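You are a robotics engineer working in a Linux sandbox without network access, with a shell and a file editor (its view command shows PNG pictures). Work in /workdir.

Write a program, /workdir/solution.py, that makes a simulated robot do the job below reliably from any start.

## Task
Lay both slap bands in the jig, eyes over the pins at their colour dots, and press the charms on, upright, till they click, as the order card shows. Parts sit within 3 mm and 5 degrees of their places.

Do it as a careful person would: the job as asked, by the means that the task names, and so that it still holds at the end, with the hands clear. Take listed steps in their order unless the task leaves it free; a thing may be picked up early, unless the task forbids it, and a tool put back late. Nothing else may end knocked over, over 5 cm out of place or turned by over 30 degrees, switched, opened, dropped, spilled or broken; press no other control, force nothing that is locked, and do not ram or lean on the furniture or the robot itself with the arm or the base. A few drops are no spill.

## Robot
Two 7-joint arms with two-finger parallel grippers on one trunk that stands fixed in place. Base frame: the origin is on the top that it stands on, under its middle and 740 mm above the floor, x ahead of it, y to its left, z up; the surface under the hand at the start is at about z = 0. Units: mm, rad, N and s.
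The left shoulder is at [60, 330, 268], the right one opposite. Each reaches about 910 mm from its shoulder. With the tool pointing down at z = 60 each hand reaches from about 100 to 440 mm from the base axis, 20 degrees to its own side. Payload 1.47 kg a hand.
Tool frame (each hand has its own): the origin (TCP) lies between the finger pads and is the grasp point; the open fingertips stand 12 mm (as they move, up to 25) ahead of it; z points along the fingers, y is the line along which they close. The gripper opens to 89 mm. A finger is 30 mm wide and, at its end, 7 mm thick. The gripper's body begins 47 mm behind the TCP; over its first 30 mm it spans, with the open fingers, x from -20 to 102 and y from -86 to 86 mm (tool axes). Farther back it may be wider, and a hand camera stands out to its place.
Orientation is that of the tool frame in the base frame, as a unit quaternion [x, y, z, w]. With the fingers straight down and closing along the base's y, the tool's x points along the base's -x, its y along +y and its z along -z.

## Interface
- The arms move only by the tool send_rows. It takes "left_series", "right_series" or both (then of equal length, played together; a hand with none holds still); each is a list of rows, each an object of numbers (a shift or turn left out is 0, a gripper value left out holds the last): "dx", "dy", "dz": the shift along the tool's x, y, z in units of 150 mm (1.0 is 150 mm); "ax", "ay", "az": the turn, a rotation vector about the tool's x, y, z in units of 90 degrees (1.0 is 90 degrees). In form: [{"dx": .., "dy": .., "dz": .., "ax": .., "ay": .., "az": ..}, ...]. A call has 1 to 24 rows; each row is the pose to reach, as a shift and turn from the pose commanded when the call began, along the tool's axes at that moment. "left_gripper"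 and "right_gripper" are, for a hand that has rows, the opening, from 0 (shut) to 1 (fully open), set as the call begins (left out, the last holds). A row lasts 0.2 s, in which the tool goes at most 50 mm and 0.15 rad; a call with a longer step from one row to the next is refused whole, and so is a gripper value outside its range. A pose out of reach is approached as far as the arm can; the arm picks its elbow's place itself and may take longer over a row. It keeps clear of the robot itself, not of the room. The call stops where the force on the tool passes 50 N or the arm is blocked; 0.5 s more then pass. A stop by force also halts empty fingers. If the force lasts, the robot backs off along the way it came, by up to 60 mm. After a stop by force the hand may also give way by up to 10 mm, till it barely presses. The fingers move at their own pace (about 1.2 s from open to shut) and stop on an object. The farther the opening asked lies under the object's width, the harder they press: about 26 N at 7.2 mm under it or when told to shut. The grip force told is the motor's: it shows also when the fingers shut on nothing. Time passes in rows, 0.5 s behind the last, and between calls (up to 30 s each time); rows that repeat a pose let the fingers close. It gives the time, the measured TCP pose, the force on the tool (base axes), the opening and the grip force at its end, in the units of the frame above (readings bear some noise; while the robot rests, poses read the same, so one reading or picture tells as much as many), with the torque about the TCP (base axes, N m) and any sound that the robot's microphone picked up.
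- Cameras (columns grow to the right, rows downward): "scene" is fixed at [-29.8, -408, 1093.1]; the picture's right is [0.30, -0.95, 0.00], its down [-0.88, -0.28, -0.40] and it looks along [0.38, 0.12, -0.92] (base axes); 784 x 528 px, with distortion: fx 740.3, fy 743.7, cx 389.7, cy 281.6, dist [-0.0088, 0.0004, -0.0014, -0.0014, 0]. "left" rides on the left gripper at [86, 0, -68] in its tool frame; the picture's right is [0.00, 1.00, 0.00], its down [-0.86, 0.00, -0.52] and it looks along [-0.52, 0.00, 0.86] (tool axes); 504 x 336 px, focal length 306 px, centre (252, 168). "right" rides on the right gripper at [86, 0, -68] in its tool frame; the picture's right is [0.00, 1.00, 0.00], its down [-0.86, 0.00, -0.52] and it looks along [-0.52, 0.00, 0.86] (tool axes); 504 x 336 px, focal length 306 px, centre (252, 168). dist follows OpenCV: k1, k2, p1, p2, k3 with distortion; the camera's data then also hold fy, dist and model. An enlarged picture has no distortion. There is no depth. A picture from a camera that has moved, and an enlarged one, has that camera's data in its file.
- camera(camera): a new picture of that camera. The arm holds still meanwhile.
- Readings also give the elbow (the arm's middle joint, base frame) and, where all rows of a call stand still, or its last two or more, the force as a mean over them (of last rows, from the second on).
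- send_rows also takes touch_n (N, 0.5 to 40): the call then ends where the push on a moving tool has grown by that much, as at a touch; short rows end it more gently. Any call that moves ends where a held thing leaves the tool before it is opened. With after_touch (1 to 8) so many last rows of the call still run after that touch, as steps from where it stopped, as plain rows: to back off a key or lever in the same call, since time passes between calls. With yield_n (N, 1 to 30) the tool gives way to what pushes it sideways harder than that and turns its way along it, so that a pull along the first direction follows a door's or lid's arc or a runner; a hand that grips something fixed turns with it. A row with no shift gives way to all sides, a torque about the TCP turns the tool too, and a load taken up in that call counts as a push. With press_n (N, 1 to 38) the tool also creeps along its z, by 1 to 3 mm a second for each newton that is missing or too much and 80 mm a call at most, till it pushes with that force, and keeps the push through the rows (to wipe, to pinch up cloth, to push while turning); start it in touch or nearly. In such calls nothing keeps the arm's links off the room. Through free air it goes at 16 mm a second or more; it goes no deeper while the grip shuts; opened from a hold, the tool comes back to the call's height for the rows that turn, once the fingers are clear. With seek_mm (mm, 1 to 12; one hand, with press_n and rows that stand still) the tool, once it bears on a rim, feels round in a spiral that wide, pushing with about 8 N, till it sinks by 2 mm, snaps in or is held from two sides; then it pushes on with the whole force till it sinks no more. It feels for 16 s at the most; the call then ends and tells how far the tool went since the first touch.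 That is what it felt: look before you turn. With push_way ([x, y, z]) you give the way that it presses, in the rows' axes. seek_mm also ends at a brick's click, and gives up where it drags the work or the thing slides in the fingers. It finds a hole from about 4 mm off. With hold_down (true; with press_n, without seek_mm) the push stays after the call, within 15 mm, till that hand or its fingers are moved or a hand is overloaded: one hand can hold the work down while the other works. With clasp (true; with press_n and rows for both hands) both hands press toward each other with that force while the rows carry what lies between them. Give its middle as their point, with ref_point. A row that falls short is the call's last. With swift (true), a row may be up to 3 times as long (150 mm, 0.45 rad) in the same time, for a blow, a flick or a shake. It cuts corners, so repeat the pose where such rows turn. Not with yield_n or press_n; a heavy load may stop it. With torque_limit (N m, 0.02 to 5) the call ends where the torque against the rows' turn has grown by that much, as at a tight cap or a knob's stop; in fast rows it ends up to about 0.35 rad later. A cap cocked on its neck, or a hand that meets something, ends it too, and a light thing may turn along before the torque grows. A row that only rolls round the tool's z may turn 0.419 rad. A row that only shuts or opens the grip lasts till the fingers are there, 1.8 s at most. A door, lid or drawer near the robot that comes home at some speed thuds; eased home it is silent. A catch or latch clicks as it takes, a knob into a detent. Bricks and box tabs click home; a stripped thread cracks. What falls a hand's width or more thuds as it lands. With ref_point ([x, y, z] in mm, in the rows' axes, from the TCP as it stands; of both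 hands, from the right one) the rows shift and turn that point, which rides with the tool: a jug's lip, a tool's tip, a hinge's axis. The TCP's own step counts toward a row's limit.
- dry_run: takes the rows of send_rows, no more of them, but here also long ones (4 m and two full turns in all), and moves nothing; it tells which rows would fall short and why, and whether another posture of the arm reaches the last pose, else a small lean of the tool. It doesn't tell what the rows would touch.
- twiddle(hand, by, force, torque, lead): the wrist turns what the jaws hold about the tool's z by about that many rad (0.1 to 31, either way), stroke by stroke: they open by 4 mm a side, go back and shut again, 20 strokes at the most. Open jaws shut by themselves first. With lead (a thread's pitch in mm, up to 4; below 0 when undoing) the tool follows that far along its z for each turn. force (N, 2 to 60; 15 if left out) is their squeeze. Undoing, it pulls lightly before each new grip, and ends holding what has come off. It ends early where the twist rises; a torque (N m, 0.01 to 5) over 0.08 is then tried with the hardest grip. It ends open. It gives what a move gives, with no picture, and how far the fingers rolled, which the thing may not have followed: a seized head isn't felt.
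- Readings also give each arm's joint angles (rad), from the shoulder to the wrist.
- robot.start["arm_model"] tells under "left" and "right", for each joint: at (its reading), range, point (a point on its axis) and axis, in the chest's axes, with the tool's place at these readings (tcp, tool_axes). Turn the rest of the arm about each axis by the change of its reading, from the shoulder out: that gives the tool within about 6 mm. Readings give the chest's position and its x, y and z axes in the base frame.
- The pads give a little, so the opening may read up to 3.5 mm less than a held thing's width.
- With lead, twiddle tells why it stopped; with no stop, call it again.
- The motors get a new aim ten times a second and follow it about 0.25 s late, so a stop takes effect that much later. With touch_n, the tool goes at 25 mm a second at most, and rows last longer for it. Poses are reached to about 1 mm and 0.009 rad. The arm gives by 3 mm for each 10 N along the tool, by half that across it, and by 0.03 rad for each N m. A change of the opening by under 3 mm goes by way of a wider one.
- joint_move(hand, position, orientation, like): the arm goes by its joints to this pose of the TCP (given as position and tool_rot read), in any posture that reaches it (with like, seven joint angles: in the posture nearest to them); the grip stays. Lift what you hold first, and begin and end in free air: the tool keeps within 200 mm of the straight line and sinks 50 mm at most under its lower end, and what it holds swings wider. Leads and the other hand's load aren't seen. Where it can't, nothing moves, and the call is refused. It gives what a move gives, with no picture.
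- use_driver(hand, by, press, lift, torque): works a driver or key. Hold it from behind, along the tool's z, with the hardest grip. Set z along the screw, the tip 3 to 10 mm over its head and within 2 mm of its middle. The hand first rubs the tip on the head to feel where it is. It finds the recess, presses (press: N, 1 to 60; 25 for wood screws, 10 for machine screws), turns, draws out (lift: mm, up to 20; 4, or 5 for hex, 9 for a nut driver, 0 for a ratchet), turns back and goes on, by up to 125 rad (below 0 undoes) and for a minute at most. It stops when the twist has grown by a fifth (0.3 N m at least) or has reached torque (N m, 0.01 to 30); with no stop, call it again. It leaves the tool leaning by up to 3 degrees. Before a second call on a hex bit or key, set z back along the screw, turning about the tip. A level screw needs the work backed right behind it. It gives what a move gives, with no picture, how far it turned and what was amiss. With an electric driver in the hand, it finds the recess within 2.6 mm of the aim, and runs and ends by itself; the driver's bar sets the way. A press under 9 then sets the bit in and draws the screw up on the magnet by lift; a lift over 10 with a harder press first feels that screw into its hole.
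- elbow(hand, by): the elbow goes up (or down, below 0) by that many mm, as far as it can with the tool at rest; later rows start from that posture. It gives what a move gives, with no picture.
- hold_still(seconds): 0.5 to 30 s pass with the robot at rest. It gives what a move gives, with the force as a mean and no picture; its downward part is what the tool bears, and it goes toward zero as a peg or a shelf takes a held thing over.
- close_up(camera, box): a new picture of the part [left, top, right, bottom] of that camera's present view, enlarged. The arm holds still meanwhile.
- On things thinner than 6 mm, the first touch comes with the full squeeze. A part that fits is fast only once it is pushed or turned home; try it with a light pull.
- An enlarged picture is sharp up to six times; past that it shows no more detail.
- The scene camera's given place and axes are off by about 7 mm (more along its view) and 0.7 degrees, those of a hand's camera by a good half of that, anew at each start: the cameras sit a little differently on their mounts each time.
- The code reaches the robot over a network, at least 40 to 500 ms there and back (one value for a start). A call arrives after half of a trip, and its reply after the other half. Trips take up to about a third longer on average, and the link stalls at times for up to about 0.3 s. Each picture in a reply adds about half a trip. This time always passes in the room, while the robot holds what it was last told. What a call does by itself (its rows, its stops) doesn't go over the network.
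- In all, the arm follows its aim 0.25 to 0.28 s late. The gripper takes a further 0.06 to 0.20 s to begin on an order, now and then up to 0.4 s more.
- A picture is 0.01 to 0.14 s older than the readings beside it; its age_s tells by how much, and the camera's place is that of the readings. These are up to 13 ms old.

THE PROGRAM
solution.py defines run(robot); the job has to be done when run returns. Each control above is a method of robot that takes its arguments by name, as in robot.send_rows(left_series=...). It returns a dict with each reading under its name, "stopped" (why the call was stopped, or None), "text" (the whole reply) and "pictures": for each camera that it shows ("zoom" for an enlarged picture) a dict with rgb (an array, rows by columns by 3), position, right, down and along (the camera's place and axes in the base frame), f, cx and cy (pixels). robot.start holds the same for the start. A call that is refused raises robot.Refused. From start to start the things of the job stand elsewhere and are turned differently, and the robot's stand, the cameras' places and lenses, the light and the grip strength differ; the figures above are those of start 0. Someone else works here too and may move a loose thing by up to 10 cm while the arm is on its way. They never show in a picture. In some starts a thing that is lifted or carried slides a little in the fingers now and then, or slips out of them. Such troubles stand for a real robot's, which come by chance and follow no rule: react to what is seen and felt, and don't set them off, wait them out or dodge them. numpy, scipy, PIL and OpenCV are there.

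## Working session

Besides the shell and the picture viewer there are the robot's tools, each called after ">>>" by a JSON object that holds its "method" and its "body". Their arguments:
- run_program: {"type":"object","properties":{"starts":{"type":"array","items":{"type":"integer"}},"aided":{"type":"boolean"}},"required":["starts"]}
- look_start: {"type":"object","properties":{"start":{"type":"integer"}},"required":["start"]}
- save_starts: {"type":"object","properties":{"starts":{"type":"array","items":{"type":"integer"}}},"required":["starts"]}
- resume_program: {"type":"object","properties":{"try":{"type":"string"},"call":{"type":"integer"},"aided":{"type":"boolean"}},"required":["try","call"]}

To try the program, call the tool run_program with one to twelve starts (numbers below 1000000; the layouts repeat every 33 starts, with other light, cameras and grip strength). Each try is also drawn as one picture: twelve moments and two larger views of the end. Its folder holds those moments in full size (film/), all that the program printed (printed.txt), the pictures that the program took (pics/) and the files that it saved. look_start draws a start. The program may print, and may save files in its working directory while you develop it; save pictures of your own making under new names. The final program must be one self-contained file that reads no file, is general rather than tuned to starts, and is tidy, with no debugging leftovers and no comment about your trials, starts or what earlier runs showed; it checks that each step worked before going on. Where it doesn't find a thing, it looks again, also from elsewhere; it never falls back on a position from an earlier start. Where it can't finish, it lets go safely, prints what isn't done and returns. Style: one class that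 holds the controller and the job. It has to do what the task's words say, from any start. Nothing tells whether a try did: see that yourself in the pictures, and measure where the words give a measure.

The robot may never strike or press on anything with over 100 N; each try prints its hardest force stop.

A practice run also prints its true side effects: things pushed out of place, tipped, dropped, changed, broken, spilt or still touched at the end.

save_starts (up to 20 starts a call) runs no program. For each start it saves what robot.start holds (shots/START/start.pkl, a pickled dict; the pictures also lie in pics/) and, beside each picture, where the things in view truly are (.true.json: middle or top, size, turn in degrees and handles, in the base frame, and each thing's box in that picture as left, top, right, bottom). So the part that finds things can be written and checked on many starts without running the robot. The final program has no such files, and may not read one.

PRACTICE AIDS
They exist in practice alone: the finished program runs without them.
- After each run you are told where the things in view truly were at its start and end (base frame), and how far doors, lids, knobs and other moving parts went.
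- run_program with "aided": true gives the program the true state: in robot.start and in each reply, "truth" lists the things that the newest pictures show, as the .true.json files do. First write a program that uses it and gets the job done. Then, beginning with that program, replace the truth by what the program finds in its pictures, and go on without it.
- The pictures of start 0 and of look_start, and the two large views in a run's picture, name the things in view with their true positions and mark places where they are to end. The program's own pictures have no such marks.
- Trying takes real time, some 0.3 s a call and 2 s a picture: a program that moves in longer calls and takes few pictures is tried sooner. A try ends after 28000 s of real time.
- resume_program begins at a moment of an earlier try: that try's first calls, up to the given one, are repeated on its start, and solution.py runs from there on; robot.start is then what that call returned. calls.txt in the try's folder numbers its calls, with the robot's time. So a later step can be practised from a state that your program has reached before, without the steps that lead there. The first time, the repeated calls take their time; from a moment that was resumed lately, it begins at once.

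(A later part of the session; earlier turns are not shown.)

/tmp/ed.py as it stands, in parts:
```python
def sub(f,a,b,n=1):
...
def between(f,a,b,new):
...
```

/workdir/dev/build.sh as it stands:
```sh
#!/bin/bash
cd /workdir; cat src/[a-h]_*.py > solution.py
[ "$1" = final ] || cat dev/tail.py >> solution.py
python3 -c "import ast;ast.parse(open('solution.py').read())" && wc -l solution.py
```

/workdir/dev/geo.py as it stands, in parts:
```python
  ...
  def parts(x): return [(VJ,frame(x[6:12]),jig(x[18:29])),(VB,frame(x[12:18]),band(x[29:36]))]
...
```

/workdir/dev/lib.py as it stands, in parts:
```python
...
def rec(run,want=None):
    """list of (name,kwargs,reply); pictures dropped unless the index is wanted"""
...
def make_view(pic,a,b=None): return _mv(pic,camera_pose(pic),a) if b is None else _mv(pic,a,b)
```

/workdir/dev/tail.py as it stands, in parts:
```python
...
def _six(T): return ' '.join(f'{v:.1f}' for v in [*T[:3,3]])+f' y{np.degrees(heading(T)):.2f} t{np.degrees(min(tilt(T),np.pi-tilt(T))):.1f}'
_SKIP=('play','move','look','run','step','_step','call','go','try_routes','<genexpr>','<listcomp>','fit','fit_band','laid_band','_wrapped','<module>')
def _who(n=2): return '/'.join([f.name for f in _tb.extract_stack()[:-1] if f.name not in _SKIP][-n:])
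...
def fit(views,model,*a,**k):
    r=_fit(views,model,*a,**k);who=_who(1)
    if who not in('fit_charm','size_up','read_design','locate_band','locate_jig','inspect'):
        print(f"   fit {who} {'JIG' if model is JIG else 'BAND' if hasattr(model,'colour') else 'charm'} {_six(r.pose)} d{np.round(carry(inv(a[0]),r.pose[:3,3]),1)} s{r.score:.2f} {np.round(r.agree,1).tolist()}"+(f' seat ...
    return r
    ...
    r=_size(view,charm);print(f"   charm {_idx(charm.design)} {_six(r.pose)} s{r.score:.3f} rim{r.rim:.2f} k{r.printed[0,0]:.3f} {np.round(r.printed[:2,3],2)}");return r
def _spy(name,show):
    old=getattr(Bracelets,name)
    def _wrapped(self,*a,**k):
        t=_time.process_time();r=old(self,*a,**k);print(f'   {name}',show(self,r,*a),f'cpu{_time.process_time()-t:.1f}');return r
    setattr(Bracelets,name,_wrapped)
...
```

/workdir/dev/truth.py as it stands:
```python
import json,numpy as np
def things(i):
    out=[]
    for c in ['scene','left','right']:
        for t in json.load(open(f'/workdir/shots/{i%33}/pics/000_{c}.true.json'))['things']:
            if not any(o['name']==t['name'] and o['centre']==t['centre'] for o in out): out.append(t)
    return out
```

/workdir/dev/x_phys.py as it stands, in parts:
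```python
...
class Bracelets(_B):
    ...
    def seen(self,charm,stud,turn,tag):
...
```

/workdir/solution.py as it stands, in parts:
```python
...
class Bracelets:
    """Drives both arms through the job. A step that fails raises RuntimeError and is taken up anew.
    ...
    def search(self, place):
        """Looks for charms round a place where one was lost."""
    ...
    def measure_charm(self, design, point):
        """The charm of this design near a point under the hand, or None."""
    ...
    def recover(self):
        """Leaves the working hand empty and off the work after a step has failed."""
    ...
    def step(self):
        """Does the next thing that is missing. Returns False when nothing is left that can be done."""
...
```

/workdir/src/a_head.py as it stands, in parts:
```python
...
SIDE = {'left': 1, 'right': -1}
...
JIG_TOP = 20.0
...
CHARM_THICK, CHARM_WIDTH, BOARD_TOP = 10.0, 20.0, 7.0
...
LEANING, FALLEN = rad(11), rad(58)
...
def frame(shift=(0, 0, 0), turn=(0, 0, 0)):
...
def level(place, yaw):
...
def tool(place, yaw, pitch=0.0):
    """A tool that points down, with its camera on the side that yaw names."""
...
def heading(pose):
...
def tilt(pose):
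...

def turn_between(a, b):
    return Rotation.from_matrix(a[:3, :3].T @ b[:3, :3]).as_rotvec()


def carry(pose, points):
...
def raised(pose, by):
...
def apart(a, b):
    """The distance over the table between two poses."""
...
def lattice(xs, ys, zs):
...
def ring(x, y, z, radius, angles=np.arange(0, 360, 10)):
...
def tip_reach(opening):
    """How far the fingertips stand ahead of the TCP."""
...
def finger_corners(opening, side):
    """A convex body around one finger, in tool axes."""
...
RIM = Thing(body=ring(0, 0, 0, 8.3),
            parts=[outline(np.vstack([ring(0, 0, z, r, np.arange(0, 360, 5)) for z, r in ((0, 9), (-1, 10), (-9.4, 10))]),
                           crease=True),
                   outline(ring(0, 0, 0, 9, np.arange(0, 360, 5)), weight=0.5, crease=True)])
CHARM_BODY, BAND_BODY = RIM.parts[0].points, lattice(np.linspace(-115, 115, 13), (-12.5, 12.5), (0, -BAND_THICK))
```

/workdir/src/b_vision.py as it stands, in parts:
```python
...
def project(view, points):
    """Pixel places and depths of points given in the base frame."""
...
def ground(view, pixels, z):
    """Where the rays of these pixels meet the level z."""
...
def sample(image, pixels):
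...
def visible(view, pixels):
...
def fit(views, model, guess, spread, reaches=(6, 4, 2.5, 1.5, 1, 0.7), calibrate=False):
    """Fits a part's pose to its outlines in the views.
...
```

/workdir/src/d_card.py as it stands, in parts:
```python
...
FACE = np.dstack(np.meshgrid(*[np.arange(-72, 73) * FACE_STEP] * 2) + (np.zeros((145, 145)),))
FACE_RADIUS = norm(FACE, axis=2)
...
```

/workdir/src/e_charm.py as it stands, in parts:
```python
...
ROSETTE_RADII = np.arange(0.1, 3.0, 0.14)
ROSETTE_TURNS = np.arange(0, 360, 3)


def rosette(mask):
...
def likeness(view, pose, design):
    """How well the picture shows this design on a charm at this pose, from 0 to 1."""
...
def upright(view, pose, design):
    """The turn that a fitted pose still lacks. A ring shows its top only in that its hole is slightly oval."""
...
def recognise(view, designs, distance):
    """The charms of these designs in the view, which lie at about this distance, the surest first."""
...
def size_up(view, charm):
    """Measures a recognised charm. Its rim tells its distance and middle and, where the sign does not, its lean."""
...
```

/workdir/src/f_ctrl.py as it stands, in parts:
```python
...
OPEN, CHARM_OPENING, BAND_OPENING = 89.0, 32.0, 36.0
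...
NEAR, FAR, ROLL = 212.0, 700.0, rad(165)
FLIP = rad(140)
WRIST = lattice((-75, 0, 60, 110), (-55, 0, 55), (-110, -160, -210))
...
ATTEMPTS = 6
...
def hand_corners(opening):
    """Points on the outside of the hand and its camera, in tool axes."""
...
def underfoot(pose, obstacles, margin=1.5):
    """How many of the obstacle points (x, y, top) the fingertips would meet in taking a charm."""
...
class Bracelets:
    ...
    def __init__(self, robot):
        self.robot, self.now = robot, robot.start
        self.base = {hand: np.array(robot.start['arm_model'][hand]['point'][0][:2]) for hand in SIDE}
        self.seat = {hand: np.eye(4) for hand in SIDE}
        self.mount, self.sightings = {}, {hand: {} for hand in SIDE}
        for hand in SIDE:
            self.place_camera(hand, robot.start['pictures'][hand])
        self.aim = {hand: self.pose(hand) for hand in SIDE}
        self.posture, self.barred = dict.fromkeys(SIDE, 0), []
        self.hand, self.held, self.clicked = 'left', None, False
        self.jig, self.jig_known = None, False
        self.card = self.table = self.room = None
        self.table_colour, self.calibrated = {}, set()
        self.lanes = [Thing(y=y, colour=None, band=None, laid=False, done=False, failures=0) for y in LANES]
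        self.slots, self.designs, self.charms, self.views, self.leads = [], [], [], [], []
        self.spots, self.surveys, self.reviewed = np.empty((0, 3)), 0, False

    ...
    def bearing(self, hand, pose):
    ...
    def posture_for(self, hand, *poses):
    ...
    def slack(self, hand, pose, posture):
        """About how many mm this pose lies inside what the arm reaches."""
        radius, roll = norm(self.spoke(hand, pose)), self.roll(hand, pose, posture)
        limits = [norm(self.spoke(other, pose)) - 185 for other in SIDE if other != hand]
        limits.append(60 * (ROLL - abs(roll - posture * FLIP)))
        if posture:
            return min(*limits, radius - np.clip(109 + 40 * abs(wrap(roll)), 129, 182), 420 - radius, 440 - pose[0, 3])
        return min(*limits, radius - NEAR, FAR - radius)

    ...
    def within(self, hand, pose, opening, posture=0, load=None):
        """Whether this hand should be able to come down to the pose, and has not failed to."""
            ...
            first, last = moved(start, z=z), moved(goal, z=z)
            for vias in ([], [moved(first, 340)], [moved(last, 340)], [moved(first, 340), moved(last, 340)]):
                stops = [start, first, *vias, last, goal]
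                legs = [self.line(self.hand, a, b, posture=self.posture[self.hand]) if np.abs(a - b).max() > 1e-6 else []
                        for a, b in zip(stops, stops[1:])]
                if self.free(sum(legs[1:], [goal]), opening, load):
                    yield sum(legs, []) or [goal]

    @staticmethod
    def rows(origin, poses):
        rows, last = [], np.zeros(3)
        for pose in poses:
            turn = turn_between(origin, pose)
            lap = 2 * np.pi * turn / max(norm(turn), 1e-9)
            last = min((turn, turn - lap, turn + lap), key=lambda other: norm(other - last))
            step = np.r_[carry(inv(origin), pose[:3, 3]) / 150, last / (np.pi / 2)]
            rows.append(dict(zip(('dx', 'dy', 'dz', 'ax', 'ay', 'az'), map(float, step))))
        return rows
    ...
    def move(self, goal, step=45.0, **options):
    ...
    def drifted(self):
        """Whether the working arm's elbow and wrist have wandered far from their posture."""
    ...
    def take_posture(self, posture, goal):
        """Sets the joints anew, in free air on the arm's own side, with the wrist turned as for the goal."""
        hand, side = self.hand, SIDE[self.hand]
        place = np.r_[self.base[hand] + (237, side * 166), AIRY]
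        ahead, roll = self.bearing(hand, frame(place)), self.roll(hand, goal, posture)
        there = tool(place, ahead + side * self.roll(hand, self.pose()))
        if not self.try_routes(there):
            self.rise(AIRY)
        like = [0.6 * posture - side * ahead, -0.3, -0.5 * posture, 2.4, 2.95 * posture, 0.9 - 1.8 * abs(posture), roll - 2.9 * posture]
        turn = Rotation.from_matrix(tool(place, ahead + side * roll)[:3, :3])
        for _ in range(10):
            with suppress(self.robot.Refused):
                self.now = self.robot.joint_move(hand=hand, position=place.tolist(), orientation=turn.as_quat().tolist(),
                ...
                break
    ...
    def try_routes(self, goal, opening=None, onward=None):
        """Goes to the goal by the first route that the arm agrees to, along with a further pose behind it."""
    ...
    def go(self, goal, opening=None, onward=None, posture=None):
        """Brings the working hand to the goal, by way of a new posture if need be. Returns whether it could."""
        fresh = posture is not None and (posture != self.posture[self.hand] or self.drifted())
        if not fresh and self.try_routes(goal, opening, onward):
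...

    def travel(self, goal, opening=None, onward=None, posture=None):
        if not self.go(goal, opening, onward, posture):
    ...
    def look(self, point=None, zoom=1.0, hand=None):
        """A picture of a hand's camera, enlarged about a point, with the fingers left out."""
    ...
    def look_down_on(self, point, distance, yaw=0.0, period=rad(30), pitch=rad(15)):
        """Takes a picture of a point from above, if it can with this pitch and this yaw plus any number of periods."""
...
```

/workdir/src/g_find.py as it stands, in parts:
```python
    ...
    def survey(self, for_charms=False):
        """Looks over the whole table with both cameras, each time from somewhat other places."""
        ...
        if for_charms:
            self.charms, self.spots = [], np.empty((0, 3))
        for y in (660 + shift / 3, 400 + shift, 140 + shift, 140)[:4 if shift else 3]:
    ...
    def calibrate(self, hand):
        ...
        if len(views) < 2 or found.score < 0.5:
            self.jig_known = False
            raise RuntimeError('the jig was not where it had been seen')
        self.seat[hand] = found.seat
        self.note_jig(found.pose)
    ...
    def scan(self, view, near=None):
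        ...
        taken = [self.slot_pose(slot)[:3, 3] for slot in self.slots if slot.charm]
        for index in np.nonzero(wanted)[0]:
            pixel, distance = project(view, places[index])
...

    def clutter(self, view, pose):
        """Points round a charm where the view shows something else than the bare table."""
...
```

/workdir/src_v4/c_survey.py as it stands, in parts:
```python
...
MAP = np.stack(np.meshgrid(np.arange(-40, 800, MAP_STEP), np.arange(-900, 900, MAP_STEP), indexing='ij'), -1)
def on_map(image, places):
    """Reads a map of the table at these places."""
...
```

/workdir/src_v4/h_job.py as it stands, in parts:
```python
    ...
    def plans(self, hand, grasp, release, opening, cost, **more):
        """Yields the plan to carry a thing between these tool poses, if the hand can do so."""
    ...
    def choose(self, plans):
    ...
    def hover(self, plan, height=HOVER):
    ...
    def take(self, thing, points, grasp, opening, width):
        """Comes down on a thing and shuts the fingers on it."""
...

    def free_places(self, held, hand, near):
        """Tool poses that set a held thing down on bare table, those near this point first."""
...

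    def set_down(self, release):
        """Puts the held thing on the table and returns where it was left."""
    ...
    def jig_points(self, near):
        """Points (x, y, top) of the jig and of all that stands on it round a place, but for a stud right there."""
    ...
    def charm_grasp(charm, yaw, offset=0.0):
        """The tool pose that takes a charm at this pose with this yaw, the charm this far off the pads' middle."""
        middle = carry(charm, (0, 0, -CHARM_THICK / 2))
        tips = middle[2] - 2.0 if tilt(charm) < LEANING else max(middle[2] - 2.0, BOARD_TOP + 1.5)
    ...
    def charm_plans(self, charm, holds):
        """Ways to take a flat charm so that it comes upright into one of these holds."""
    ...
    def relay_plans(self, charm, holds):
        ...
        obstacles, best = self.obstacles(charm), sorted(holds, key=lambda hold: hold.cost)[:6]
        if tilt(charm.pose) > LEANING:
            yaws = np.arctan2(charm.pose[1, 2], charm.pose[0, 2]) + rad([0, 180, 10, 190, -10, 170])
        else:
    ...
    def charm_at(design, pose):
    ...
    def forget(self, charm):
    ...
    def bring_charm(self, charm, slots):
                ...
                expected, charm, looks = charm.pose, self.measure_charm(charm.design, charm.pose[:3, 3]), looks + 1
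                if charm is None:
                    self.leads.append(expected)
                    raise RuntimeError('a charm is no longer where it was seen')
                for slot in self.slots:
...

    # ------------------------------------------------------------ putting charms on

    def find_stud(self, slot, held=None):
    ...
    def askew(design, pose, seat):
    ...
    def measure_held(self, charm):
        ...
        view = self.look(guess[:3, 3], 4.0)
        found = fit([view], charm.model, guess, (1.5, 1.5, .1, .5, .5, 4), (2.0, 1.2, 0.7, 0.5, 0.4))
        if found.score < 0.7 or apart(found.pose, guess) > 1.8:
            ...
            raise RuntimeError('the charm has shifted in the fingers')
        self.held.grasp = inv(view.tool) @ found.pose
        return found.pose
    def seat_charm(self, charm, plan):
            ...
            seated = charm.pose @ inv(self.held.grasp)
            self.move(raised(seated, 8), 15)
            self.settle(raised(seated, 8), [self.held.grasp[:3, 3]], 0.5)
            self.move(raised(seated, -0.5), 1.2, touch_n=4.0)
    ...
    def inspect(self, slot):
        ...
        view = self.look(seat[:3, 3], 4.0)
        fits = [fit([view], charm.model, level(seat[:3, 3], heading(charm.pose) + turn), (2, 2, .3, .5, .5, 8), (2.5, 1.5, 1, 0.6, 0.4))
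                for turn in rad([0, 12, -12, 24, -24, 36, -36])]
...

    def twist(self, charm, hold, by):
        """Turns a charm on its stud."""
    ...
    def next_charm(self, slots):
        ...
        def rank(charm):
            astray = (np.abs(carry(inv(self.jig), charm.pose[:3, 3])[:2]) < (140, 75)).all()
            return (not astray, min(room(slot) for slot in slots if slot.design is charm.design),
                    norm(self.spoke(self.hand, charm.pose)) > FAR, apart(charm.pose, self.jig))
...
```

```bash
cd /workdir; cat > /tmp/e7.py <<'E'
exec(open('/tmp/ed.py').read())
# geometry
sub('a_head.py','''def turn_between(''','''def facing(pose):
    """The way over the table to which a pose leans."""
    return np.arctan2(pose[1, 2], pose[0, 2])


def turn_between(''')
sub('a_head.py',"CHARM_BODY, BAND_BODY =","""SILHOUETTE = Thing(body=RIM.body, parts=RIM.parts[:1])
CHARM_MIDDLE = np.array([0, 0, -CHARM_THICK / 2])
CHARM_BODY, BAND_BODY =""")
open('/workdir/src/e_charm.py','a').write('''

def refit(view, charm, guess, spread, reaches):
    """Fits a measured charm anew near a pose, and tells how surely its sign is seen there."""
    found = fit([view], charm.model, guess, spread, reaches)
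    found.pose = found.pose @ upright(view, found.pose @ charm.printed, charm.design)
    found.likeness = likeness(view, found.pose @ charm.printed, charm.design)
    found.sure = max(found.likeness, found.agree[:-len(RIM.parts)].mean()) > 0.75
    return found


def markings(views, face):
    """How much a face of a charm is marked, but for its middle; the underside is plain there."""
    shares = []
    for view in views:
        way = carry(inv(face), view.eye[:3, 3])
        pixels = project(view, carry(face, FACE))[0]
        annulus = (FACE_RADIUS > 4.3) & (FACE_RADIUS < 7.5) & visible(view, pixels)
        if way[2] > 0.2 * norm(way) and annulus.sum() > 4000:
            colours = cv2.GaussianBlur(sample(view.rgb, pixels), (0, 0), 2.5)[annulus] + 20
            shares.append(norm(colours.std(0)) / norm(colours.mean(0)))
    return min(shares, default=PLAIN)


def find_fallen(views, place):
    """The pose of a charm at about this place that stands on its edge or lies on its face, or None."""
    leans = [(0, 0), *product([35], range(0, 360, 60)), *product([90], range(0, 180, 20))]
    guesses = [level(place, rad(yaw)) @ frame(turn=(0, rad(lean), 0)) @ frame(-CHARM_MIDDLE) for lean, yaw in leans]
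    body = max((fit(views, SILHOUETTE, guess, (6, 6, 6, 12, 12, .001), (4, 2.5, 1.5, 1, 0.6)) for guess in guesses),
               key=lambda result: result.score)
    upper, lower = sorted((body.pose, body.pose @ frame(2 * CHARM_MIDDLE, (np.pi, 0, 0))), key=tilt)
    if body.score < 0.8:
        return None
    if tilt(upper) < FALLEN:
        return lower if markings(views, upper) < PLAIN else None
    return max(upper, lower, key=lambda face: markings(views, face))
''')
sub('e_charm.py',"ROSETTE_TURNS = np.arange(0, 360, 3)\n","ROSETTE_TURNS = np.arange(0, 360, 3)\nPLAIN = 0.1\n")
# control
sub('f_ctrl.py',"self.slots, self.designs, self.charms, self.views, self.leads = [], [], [], [], []",
 "self.slots, self.designs, self.charms, self.fallen, self.views, self.leads = [], [], [], [], [], []")
sub('f_ctrl.py',"limits.append(60 * (ROLL - abs(roll - posture * FLIP)))","limits.append(60 * (ROLL - abs(roll - posture * np.interp(radius, (200, 300), (FLIP, rad(170))))))")
sub('f_ctrl.py',"ahead, roll = self.bearing(hand, frame(place)), self.roll(hand, goal, posture)\n",
 "ahead = self.bearing(hand, frame(place))\n        roll = np.clip(self.roll(hand, goal, posture), 3.0 * posture - 2.8, 3.0 * posture + 2.8)\n")
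between('f_ctrl.py',"        fresh = posture is not None","    def travel(",'''        stale = posture != self.posture[self.hand] or self.drifted() and apart(self.pose(), goal) > 60
        if (posture is None or not stale) and self.try_routes(goal, opening, onward):
            return True
        posture = self.posture_for(self.hand, goal) if posture is None else posture
        self.take_posture(posture, goal)
        return self.posture[self.hand] == posture and self.try_routes(goal, opening, onward)

''')
# finding
sub('g_find.py',"self.charms, self.spots = [], np.empty((0, 3))","self.charms, self.fallen, self.spots = [], [], np.empty((0, 3))")
sub('g_find.py','''        self.jig_known = False
        raise RuntimeError('the jig is no longer where it was seen')
''','''        if (found.seen[1:] > 5).sum() >= 3:
            self.jig_known = False
            raise RuntimeError('the jig is no longer where it was seen')

    def over_jig(self, place, margin=0.0):
        return bool((np.abs(carry(inv(self.jig), place)[:2]) < np.add((140, 75), margin)).all())
''')
between('g_find.py',"        for index in np.nonzero(wanted)[0]:","    def clutter(",'''
        def known(place):
            pixel, distance = project(view, place)
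            others = taken + [carry(charm.pose, CHARM_MIDDLE) for charm in self.charms + self.fallen]
            return any(norm(pixel - project(view, other)[0]) < 16 * view.f / distance for other in others)

        for index in np.nonzero(wanted)[0]:
            if not wanted[index] or known(places[index]):
                continue
            distance = project(view, places[index])[1]
            zoom = self.look(places[index], min(6.0, distance / 60), view.hand)
            shown = wanted & [visible(zoom, project(zoom, ring(*place, 16))[0]).all() for place in places]
            wanted &= ~shown
            for charm in recognise(zoom, self.designs, distance):
                charm.pose[:3, 3] = ground(zoom, charm.pixel, size_up(zoom, charm).pose[2, 3].clip(10, 33))
                if all(norm(charm.pose[:2, 3] - place[:2]) > 12 for place in taken + [c.pose[:3, 3] for c in self.charms]):
                    charm.clutter = self.clutter(zoom, charm.pose)
                    self.charms.append(charm)
            for place in places[shown]:
                height = CHARM_THICK + JIG_TOP * self.over_jig(place)
                pose = None if known(place) else find_fallen([zoom], ground(zoom, project(zoom, place)[0], height))
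                if pose is not None:
                    middle = carry(pose, CHARM_MIDDLE)
                    self.fallen.append(Thing(pose=frame(ground(zoom, project(zoom, middle)[0], height) - middle) @ pose))

''')
# job
between('h_job.py',"    def free_places(","    def set_down(",'''    def free_places(self, held, hand, near, pitch=0.0):
        """Tool poses that set a held thing down on bare table, those near this point first."""
        places = MAP[::13, ::13].reshape(-1, 2)
        places = places[on_map(self.room, places) > 38]
        others = np.reshape([charm.pose[:2, 3] for charm in self.charms], (-1, 2))
        load = carry(held.grasp, held.points)
        lowest = carry(tool((0, 0, 0), 0, pitch), np.vstack([load, finger_corners(held.width, 1)]))[:, 2].min()
        for place in places[np.argsort(norm(places - near[:2], axis=1))]:
            if (norm(others - place, axis=1) > 50).all() and not self.over_jig((*place, 0), 35):
                for roll in rad([120, -120, 90, -90, 150, -150] if pitch else [0, 60, -60, 120, -120]):
                    pose = tool((0, 0, 0.5 - lowest), self.bearing(hand, frame((*place, 0))) + roll, pitch)
                    pose[:2, 3] = place - carry(pose, load.mean(0))[:2]
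                    body = carry(pose, np.vstack([hand_corners(held.opening), WRIST]))
                    if (on_map(self.room, carry(pose, load)).min() > 10 and on_map(self.room, body[body[:, 2] < 45]).min() > 0
                            and self.within(hand, pose, held.opening, 0, load)):
                        yield pose

''')
sub('h_job.py',"middle = carry(charm, (0, 0, -CHARM_THICK / 2))","middle = carry(charm, CHARM_MIDDLE)")
between('h_job.py',"        if tilt(charm.pose) > LEANING:\n            yaws","    @staticmethod\n    def charm_at",'''        leaning = tilt(charm.pose) > LEANING
        turns = rad([0, 10, -10, 180, 170, 190] if leaning else np.arange(0, 360, 15))
        for hand in SIDE:
            grasps = [plan for turn, offset in product(turns, (0, 7, -7))
                      for pose in [self.charm_grasp(charm.pose, facing(charm.pose) + turn, offset)]
                      for cost in [underfoot(pose, obstacles) + abs(offset) / 10 + leaning * (abs(np.sin(turn)) + 0.3 * abs(turn))]
                      for plan in self.plans(hand, pose, pose, CHARM_OPENING, cost)]
            for plan in sorted(grasps, key=lambda plan: plan.cost)[:3]:
                held = self.would_hold(plan.grasp, charm)
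                for release in islice(self.free_places(held, hand, self.workplace(best[0].hand)), 150):
                    after = self.charm_at(charm.design, release @ held.grasp)
                    relays = list(self.plans(hand, plan.grasp, release, CHARM_OPENING, plan.cost, slot=None))
                    if relays and any(self.charm_plans(after, best)):
                        yield from relays
                        break

    def workplace(self, hand):
        """A place that this hand reaches with ease and the other one too."""
        return np.array([320.0, 0.3 * self.base[hand][1]])

    @staticmethod
    def would_hold(grasp, charm):
        return Thing(grasp=inv(grasp) @ charm.pose, points=CHARM_BODY, width=CHARM_WIDTH, opening=CHARM_OPENING)

''')
sub('h_job.py','''    # ------------------------------------------------------------ putting charms on
''','''    def tip_plans(self, charm):
        """Ways to take a fallen charm and let it go on a free place, tipped toward lying face up."""
        obstacles, middle, lean = self.obstacles(charm), carry(charm.pose, CHARM_MIDDLE), tilt(charm.pose)
        if lean > np.pi - LEANING:
            turns, pitches, bite = np.arange(0, 360, 30), (-18, 60), (0, 0, 0.7)
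        elif lean > rad(120):
            turns, pitches, bite = (0, 180), (0, 60), (-4, 0, 1.5)
        else:
            turns, pitches, bite = (0, 180), (0, 50), (-5, 0, 4.0)
        for hand, turn in product(SIDE, turns):
            grasp = tool(middle, facing(charm.pose) + rad(turn), rad(pitches[0])) @ frame((-bite[0], 0, bite[2] - tip_reach(CHARM_WIDTH)))
            cost = underfoot(grasp, obstacles) / 3 + 6 * (len(turns) == 2 and turn > 0)
            if self.within(hand, grasp, CHARM_OPENING, self.posture_for(hand, grasp)):
                releases = self.free_places(self.would_hold(grasp, charm), hand, self.workplace(hand), rad(pitches[1]))
                for release in islice(releases, 12):
                    yield from self.plans(hand, grasp, release, CHARM_OPENING, cost)

    def right_charm(self, charm):
        """Looks from two sides at a charm that has fallen on its edge or its face, and tips it on by a quarter turn."""
        views, ahead = [], facing(charm.pose)
        for turn in (0, np.pi):
            middle = carry(charm.pose, CHARM_MIDDLE)
            top = self.look_down_on(middle, 190, ahead + turn, 2 * np.pi, rad(-10))
            views.append(self.look(middle, 3.0))
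        charm.pose = find_fallen(views, middle)
        if charm.pose is None:
            raise RuntimeError('what seemed a fallen charm is none')
        charm.clutter = self.clutter(top, charm.pose)
        plan = self.choose(self.tip_plans(charm))
        if plan is None:
            raise RuntimeError('no hand can tip the fallen charm')
        self.hover(plan)
        self.forget(charm)
        self.take(charm.pose, CHARM_BODY, plan.grasp, CHARM_OPENING, CHARM_WIDTH)
        self.leads.append(self.set_down(plan.release))

    # ------------------------------------------------------------ putting charms on
''')
between('h_job.py',"        found = fit([view], charm.model, guess, (1.5","        self.held.grasp = inv(view.tool) @ found.pose",'''        found = refit(view, charm, guess, (1.5, 1.5, .1, .5, .5, 4), (2.0, 1.2, 0.7, 0.5, 0.4))
        if not found.sure or found.score < 0.7 or apart(found.pose, guess) > 1.8:
            found = max((refit(view, charm, frame(view.tool[:3, :3] @ slid) @ guess, (3, 3, 3, 8, 8, 8), (2.5, 1.5, 1, 0.6, 0.4))
                         for slid in lattice((-4, 0, 4), [0], (0, 3))), key=lambda result: result.score)
        if not found.sure or tilt(found.pose) > LEANING:
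            raise RuntimeError('the charm has shifted in the fingers')
''')
sub('h_job.py','''            self.move(raised(seated, 8), 15)
''','''            if underfoot(seated, self.jig_points(seat), 0.0):
                raise RuntimeError('the charm has turned in the fingers')
            self.move(raised(seated, 8), 15)
''')
between('h_job.py',"        fits = [fit([view], charm.model, level(seat","    def twist(",'''        found = max((refit(view, charm, level(seat[:3, 3], heading(charm.pose) + turn), (2, 2, .3, .5, .5, 8), (2.5, 1.5, 1, 0.6, 0.4))
                     for turn in rad([0, 12, -12, 24, -24, 36, -36])), key=lambda result: result.likeness + result.score)
        if not found.sure or apart(found.pose, seat) > 3:
            slot.charm = None
            self.leads.append(seat)
            raise RuntimeError('the charm is not seen on its stud')
        charm.pose = level((*found.pose[:2, 3], seat[2, 3]), heading(found.pose))
        return self.askew(charm.design, found.pose, seat)

''')
sub('h_job.py','''            astray = (np.abs(carry(inv(self.jig), charm.pose[:3, 3])[:2]) < (140, 75)).all()
            return (not astray, min(''','''            return (not self.over_jig(charm.pose[:3, 3]), min(''')
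sub('h_job.py','''        if charm is None:
            self.survey(for_charms=True)
''','''        if self.fallen and (charm is None or self.over_jig(self.fallen[-1].pose[:3, 3])):
            for slot in slots:
                slot.failures += 0.5
            self.right_charm(self.fallen.pop())
            return
        if charm is None:
            self.survey(for_charms=True)
''')
E
python3 /tmp/e7.py; cat > /tmp/f1.py <<'E'
exec(open('/workdir/dev/lib.py').read())
import time
R=rec('017_start52','all');seat=pickle.load(open('runs/017_start52/seat.pkl','rb'))
vs=[]
for n in range(566,len(R)):
    if R[n][0]=='close_up':
        v=make_view(R[n][2]['pictures']['zoom'],seat[R[n][1]['camera']])
        u,d=project(v,np.array([424,226,10.]))
        if 60<u[0]<444 and 50<u[1]<286 and v.f>900:
            t=time.time();p=find_fallen([v],np.array([425,224,10.]));vs.append(v)
            print(n,None if p is None else (carry(p,CHARM_MIDDLE),np.degrees([tilt(p),facing(p)]),markings([v],p),markings([v],p@frame(2*CHARM_MIDDLE,(np.pi,0,0)))),round(time.time()-t,1))
C=pickle.load(open('/tmp/cs.pkl','rb'));M=[]
for o in C[::3]:
    v=make_view(o['pic'],o['seat']);t=o['t']
    p=find_fallen([v],np.array(t['centre'])+(1,1,0))
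    if not t['tilt']: M.append((round(markings([v],level(np.array(t['centre'])+(0,0,5),0)),2),t['name']))
    if p is not None: print('FALSE',o['run'],o['n'],t['name'],t['tilt'],np.degrees(tilt(p)))
print(sorted(M)[:8])
E
python3 /tmp/f1.py
```

```text
570 (array([423.52, 226.35,   8.7 ]), array([89.52,  0.2 ]), 0.1, 0.1) 0.4
670 (array([424.02, 226.02,   7.17]), array([ 87.44, 179.97]), np.float32(0.11122788), 0.1) 0.5
671 (array([423.78, 225.85,   8.01]), array([  87.88, -179.88]), np.float32(0.12167271), 0.1) 0.4
698 (array([424.78, 227.17,   3.81]), array([  87.09, -179.61]), np.float32(0.13580422), 0.1) 0.4
770 (array([422.31, 225.18,   7.59]), array([ 87.54, 178.96]), 0.1, 0.1) 0.4
771 (array([421.82, 224.63,   4.78]), array([ 80.36, 178.59]), 0.1, 0.1) 0.4
806 (array([422.12, 227.27,   4.12]), array([  88.74, -179.86]), 0.1, 0.1) 0.4
807 (array([422.03, 226.94,   5.71]), array([  80.9 , -178.59]), 0.1, 0.1) 0.4
877 (array([424.26, 227.07,   4.11]), array([89.28,  0.18]), 0.1, 0.1) 0.4
878 (array([424.18, 226.6 ,   6.01]), array([  87.09, -179.22]), 0.1, 0.1) 0.5
FALSE 017_start46 215 letter m charm 0 67.13340147731928
FALSE 017_start52 220 letter v charm 0 177.12531125309022
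FALSE 017_start54 377 star charm 0 89.8360676423674
[(np.float32(0.08), 'letter v charm'), (np.float32(0.1), 'letter v charm'), (np.float32(0.11), 'letter v charm'), (np.float32(0.12), 'letter b charm'), (np.float32(0.12), 'letter v charm'), (np.float32(0.12), 'letter v charm'), (np.float32(0.14), 'letter a charm'), (np.float32(0.14), 'letter r charm')]
```

```bash
cd /workdir; cat > /tmp/e8.py <<'E'
exec(open('/tmp/ed.py').read())
between('e_charm.py',"        if way[2] > 0.2 * norm(way)","def find_fallen",'''        if way[2] > 0.3 * norm(way) and annulus.sum() > 4000:
            colours = cv2.GaussianBlur(sample(view.tint, pixels), (0, 0), 2.0)[annulus]
            marks.append(np.percentile(norm(colours - np.median(colours, 0), axis=1), 96))
    return min(marks, default=PLAIN)


''')
sub('e_charm.py',"    shares = []\n    for view in views:","    marks = []\n    for view in views:")
sub('e_charm.py',"PLAIN = 0.1","PLAIN = 0.06")
sub('h_job.py','''        if self.fallen and (charm is None or self.over_jig(self.fallen[-1].pose[:3, 3])):
            for slot in slots:
                slot.failures += 0.5
''','''        if self.fallen and self.tips < 2 * ATTEMPTS and (charm is None or self.over_jig(self.fallen[-1].pose[:3, 3])):
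            self.tips += 1
''')
sub('f_ctrl.py',"self.spots, self.surveys, self.reviewed = np.empty((0, 3)), 0, False","self.spots, self.surveys, self.tips, self.reviewed = np.empty((0, 3)), 0, 0, False")
E
python3 /tmp/e8.py; python3 /tmp/f1.py
```

```text
570 (array([423.52, 226.35,   8.7 ]), array([89.52,  0.2 ]), 0.06, 0.06) 0.5
670 (array([424.02, 226.02,   7.17]), array([ 87.44, 179.97]), 0.06, 0.06) 0.4
671 (array([423.78, 225.85,   8.01]), array([  87.88, -179.88]), 0.06, 0.06) 0.5
698 (array([424.78, 227.17,   3.81]), array([  87.09, -179.61]), 0.06, 0.06) 0.6
770 (array([422.31, 225.18,   7.59]), array([ 87.54, 178.96]), 0.06, 0.06) 0.5
771 (array([421.82, 224.63,   4.78]), array([ 80.36, 178.59]), 0.06, 0.06) 0.5
806 (array([422.12, 227.27,   4.12]), array([  88.74, -179.86]), 0.06, 0.06) 0.4
807 (array([422.03, 226.94,   5.71]), array([  80.9 , -178.59]), 0.06, 0.06) 0.4
877 (array([424.26, 227.07,   4.11]), array([89.28,  0.18]), 0.06, 0.06) 0.5
878 (array([424.18, 226.6 ,   6.01]), array([  87.09, -179.22]), 0.06, 0.06) 0.5
FALSE 017_start46 215 letter m charm 0 67.13340147731928
FALSE 017_start54 377 star charm 0 89.8360676423674
[(np.float32(0.07), 'letter r charm'), (np.float32(0.09), 'letter r charm'), (np.float32(0.09), 'letter v charm'), (np.float32(0.11), 'letter m charm'), (np.float32(0.11), 'letter o charm'), (np.float32(0.11), 'letter r charm'), (np.float32(0.12), 'letter b charm'), (np.float32(0.12), 'letter o charm')]
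```

```bash
cd /workdir; python3 - <<'E'
s=open('dev/tail.py').read()
s=s.replace("'locate_jig','inspect')","'locate_jig','inspect','find_fallen','find_rim','refit')")
s=s.replace("def _spy(name,show):","""_ff,_refit=find_fallen,refit
def find_fallen(views,place):
    r=_ff(views,place)
    if r is not None: print(f"   FALLEN {len(views)} {np.round(carry(r,CHARM_MIDDLE),1)} tilt{np.degrees(tilt(r)):.0f} facing{np.degrees(facing(r)):.0f} marks {markings(views,r):.3f} {markings(views,r@frame(2*CHARM_MIDDLE,(np.pi,0,0))):.3f}")
    return r
def refit(view,charm,guess,*a):
    r=_refit(view,charm,guess,*a)
    if 'inspect' not in _who(1): print(f"   refit {_six(r.pose)} d{np.round(carry(inv(guess),r.pose[:3,3]),1)} s{r.score:.2f} like{r.likeness:.2f} {np.round(r.agree,1).tolist()}")
    return r
def _spy(name,show):""")
s=s.replace("'<module>')","'<module>','_refit')")
open('dev/tail.py','w').write(s)
E
cat > dev/x_tip.py <<'E'

def _run(self):
    while self.table is None: self.step()
    self.survey(for_charms=True)
    print('fallen after survey',len(self.fallen))
    flip=frame(2*CHARM_MIDDLE,(np.pi,0,0))
    for idx in (2,4,0,6):
        try:
            c=min((c for c in self.charms if c.design is self.designs[idx] and tilt(c.pose)<LEANING),key=lambda c:norm(c.pose[:2,3]-(320,0)))
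            print('=== charm',idx,_six(c.pose))
            self.look_down_on(c.pose[:3,3],190);self.forget(c);c=self.measure_charm(c.design,c.pose[:3,3])
            c.pose=c.pose@flip
            for k in range(7):
                self.fallen=[]
                if k==0:
                    plan=self.choose(self.tip_plans(c));self.hover(plan);self.take(c.pose,CHARM_BODY,plan.grasp,CHARM_OPENING,CHARM_WIDTH);self.leads.append(self.set_down(plan.release))
                elif k==1:
                    global find_fallen
                    old=find_fallen;find_fallen=lambda v,p:old(v,p)@flip
                    try: self.right_charm(c)
                    finally: find_fallen=old
                else: self.right_charm(c)
                n=len(self.charms);lead=self.leads.pop()[:3,3];self.search(lead)
                near=[f for f in self.fallen if norm(f.pose[:2,3]-lead[:2])<50]
                print('=== tip',k,'recognised',len(self.charms)-n,'fallen',[round(np.degrees(tilt(f.pose))) for f in near],'others',len(self.fallen)-len(near))
                if not near: break
                c=near[0]
        except Exception as x:
            print('Setback',repr(x),_tb.format_exc()[-600:]);self.recover()
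Bracelets.run=_run
E
dev/build.sh; cat dev/x_tip.py >> solution.py; python3 -m pyflakes solution.py 2>/dev/null | head; python3 dev/t_plan.py 2>&1 | tail -5
```

```text
1856 solution.py
28 ['l0 x0 c0.0', 'l0 x0 c0.2', 'r0 x0 c0.0', 'r0 x0 c0.0'] [4, 30, 28, 28, 28, 28, 20, 59, 26, 26, 26, 26, 26, 4] 4 0.1 0.06 
29 ['l0 x0 c0.0', 'l0 x0 c0.0', 'r0 x0 c0.2', 'r0 x0 c0.2'] [17, 28, 63, 28, 28, 28, 28, 28, 4, 28, 26, 26, 26, 4] 4 0.2 0.05 
30 ['r0 x0 c0.0', 'r0 x0 c0.0', 'r1 x0 c0.8', 'r1 x0 c0.8'] [62, 28, 28, 28, 28, 28, 4, 60, 26, 26, 26, 26, 28, 4] 4 0.1 0.06 
31 ['l0 x-20 c0.7', 'l-1 x0 c0.8'] [52, 28, 28, 28, 28, 26, 2, 62, 28, 28, 28, 28, 28, 4] 2 0.1 0.06 
32 ['l0 x0 c0.0', 'l0 x0 c0.0', 'r1 x0 c0.8', 'r1 x0 c0.8'] [1, 19, 27, 4, 60, 26, 26, 19, 60, 28, 28, 28, 28, 20] 1 0.1 0.05 
```

```bash
cd /workdir; ls; ls src dev; wc -l src/* solution.py; cat dev/x_tip.py; cat dev/build.sh
```

```text
dev
pics
plot_layouts.py
runs
shots
solution.py
src
src_v1
src_v2
src_v3
src_v4
start0
v
dev:
an.py
base.py
build.sh
collect10.py
collect_c.py
collect_o.py
designs.pkl
designs_of.py
geo.py
geo9.pkl
lib.py
m0.py
mock0.py
mont.py
rect.py
seats.pkl
showshots.py
t_cal.py
t_card0.py
t_card1.py
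t_charm.py
t_dbg.py
t_fin.py
t_fin2.py
t_plan.py
t_post.py
t_reach.py
t_sur.py
tail.py
truth.py
x_kin.py
x_kin2.py
x_phys.py
x_tip.py
x_twist.py

src:
a_head.py
b_vision.py
c_survey.py
d_card.py
e_charm.py
f_ctrl.py
g_find.py
h_job.py
   141 src/a_head.py
   161 src/b_vision.py
   125 src/c_survey.py
   103 src/d_card.py
   182 src/e_charm.py
   332 src/f_ctrl.py
   229 src/g_find.py
   509 src/h_job.py
  1886 solution.py
  3668 total

def _run(self):
    while self.table is None: self.step()
    self.survey(for_charms=True)
    print('fallen after survey',len(self.fallen))
    flip=frame(2*CHARM_MIDDLE,(np.pi,0,0))
    for idx in (2,4,0,6):
        try:
            c=min((c for c in self.charms if c.design is self.designs[idx] and tilt(c.pose)<LEANING),key=lambda c:norm(c.pose[:2,3]-(320,0)))
            print('=== charm',idx,_six(c.pose))
            self.look_down_on(c.pose[:3,3],190);self.forget(c);c=self.measure_charm(c.design,c.pose[:3,3])
            c.pose=c.pose@flip
            for k in range(7):
                self.fallen=[]
                if k==0:
                    plan=self.choose(self.tip_plans(c));self.hover(plan);self.take(c.pose,CHARM_BODY,plan.grasp,CHARM_OPENING,CHARM_WIDTH);self.leads.append(self.set_down(plan.release))
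                elif k==1:
                    global find_fallen
                    old=find_fallen;find_fallen=lambda v,p:old(v,p)@flip
                    try: self.right_charm(c)
                    finally: find_fallen=old
                else: self.right_charm(c)
                n=len(self.charms);lead=self.leads.pop()[:3,3];self.search(lead)
                near=[f for f in self.fallen if norm(f.pose[:2,3]-lead[:2])<50]
                print('=== tip',k,'recognised',len(self.charms)-n,'fallen',[round(np.degrees(tilt(f.pose))) for f in near],'others',len(self.fallen)-len(near))
                if not near: break
                c=near[0]
        except Exception as x:
            print('Setback',repr(x),_tb.format_exc()[-600:]);self.recover()
Bracelets.run=_run
#!/bin/bash
cd /workdir; cat src/[a-h]_*.py > solution.py
[ "$1" = final ] || cat dev/tail.py >> solution.py
python3 -c "import ast;ast.parse(open('solution.py').read())" && wc -l solution.py
```

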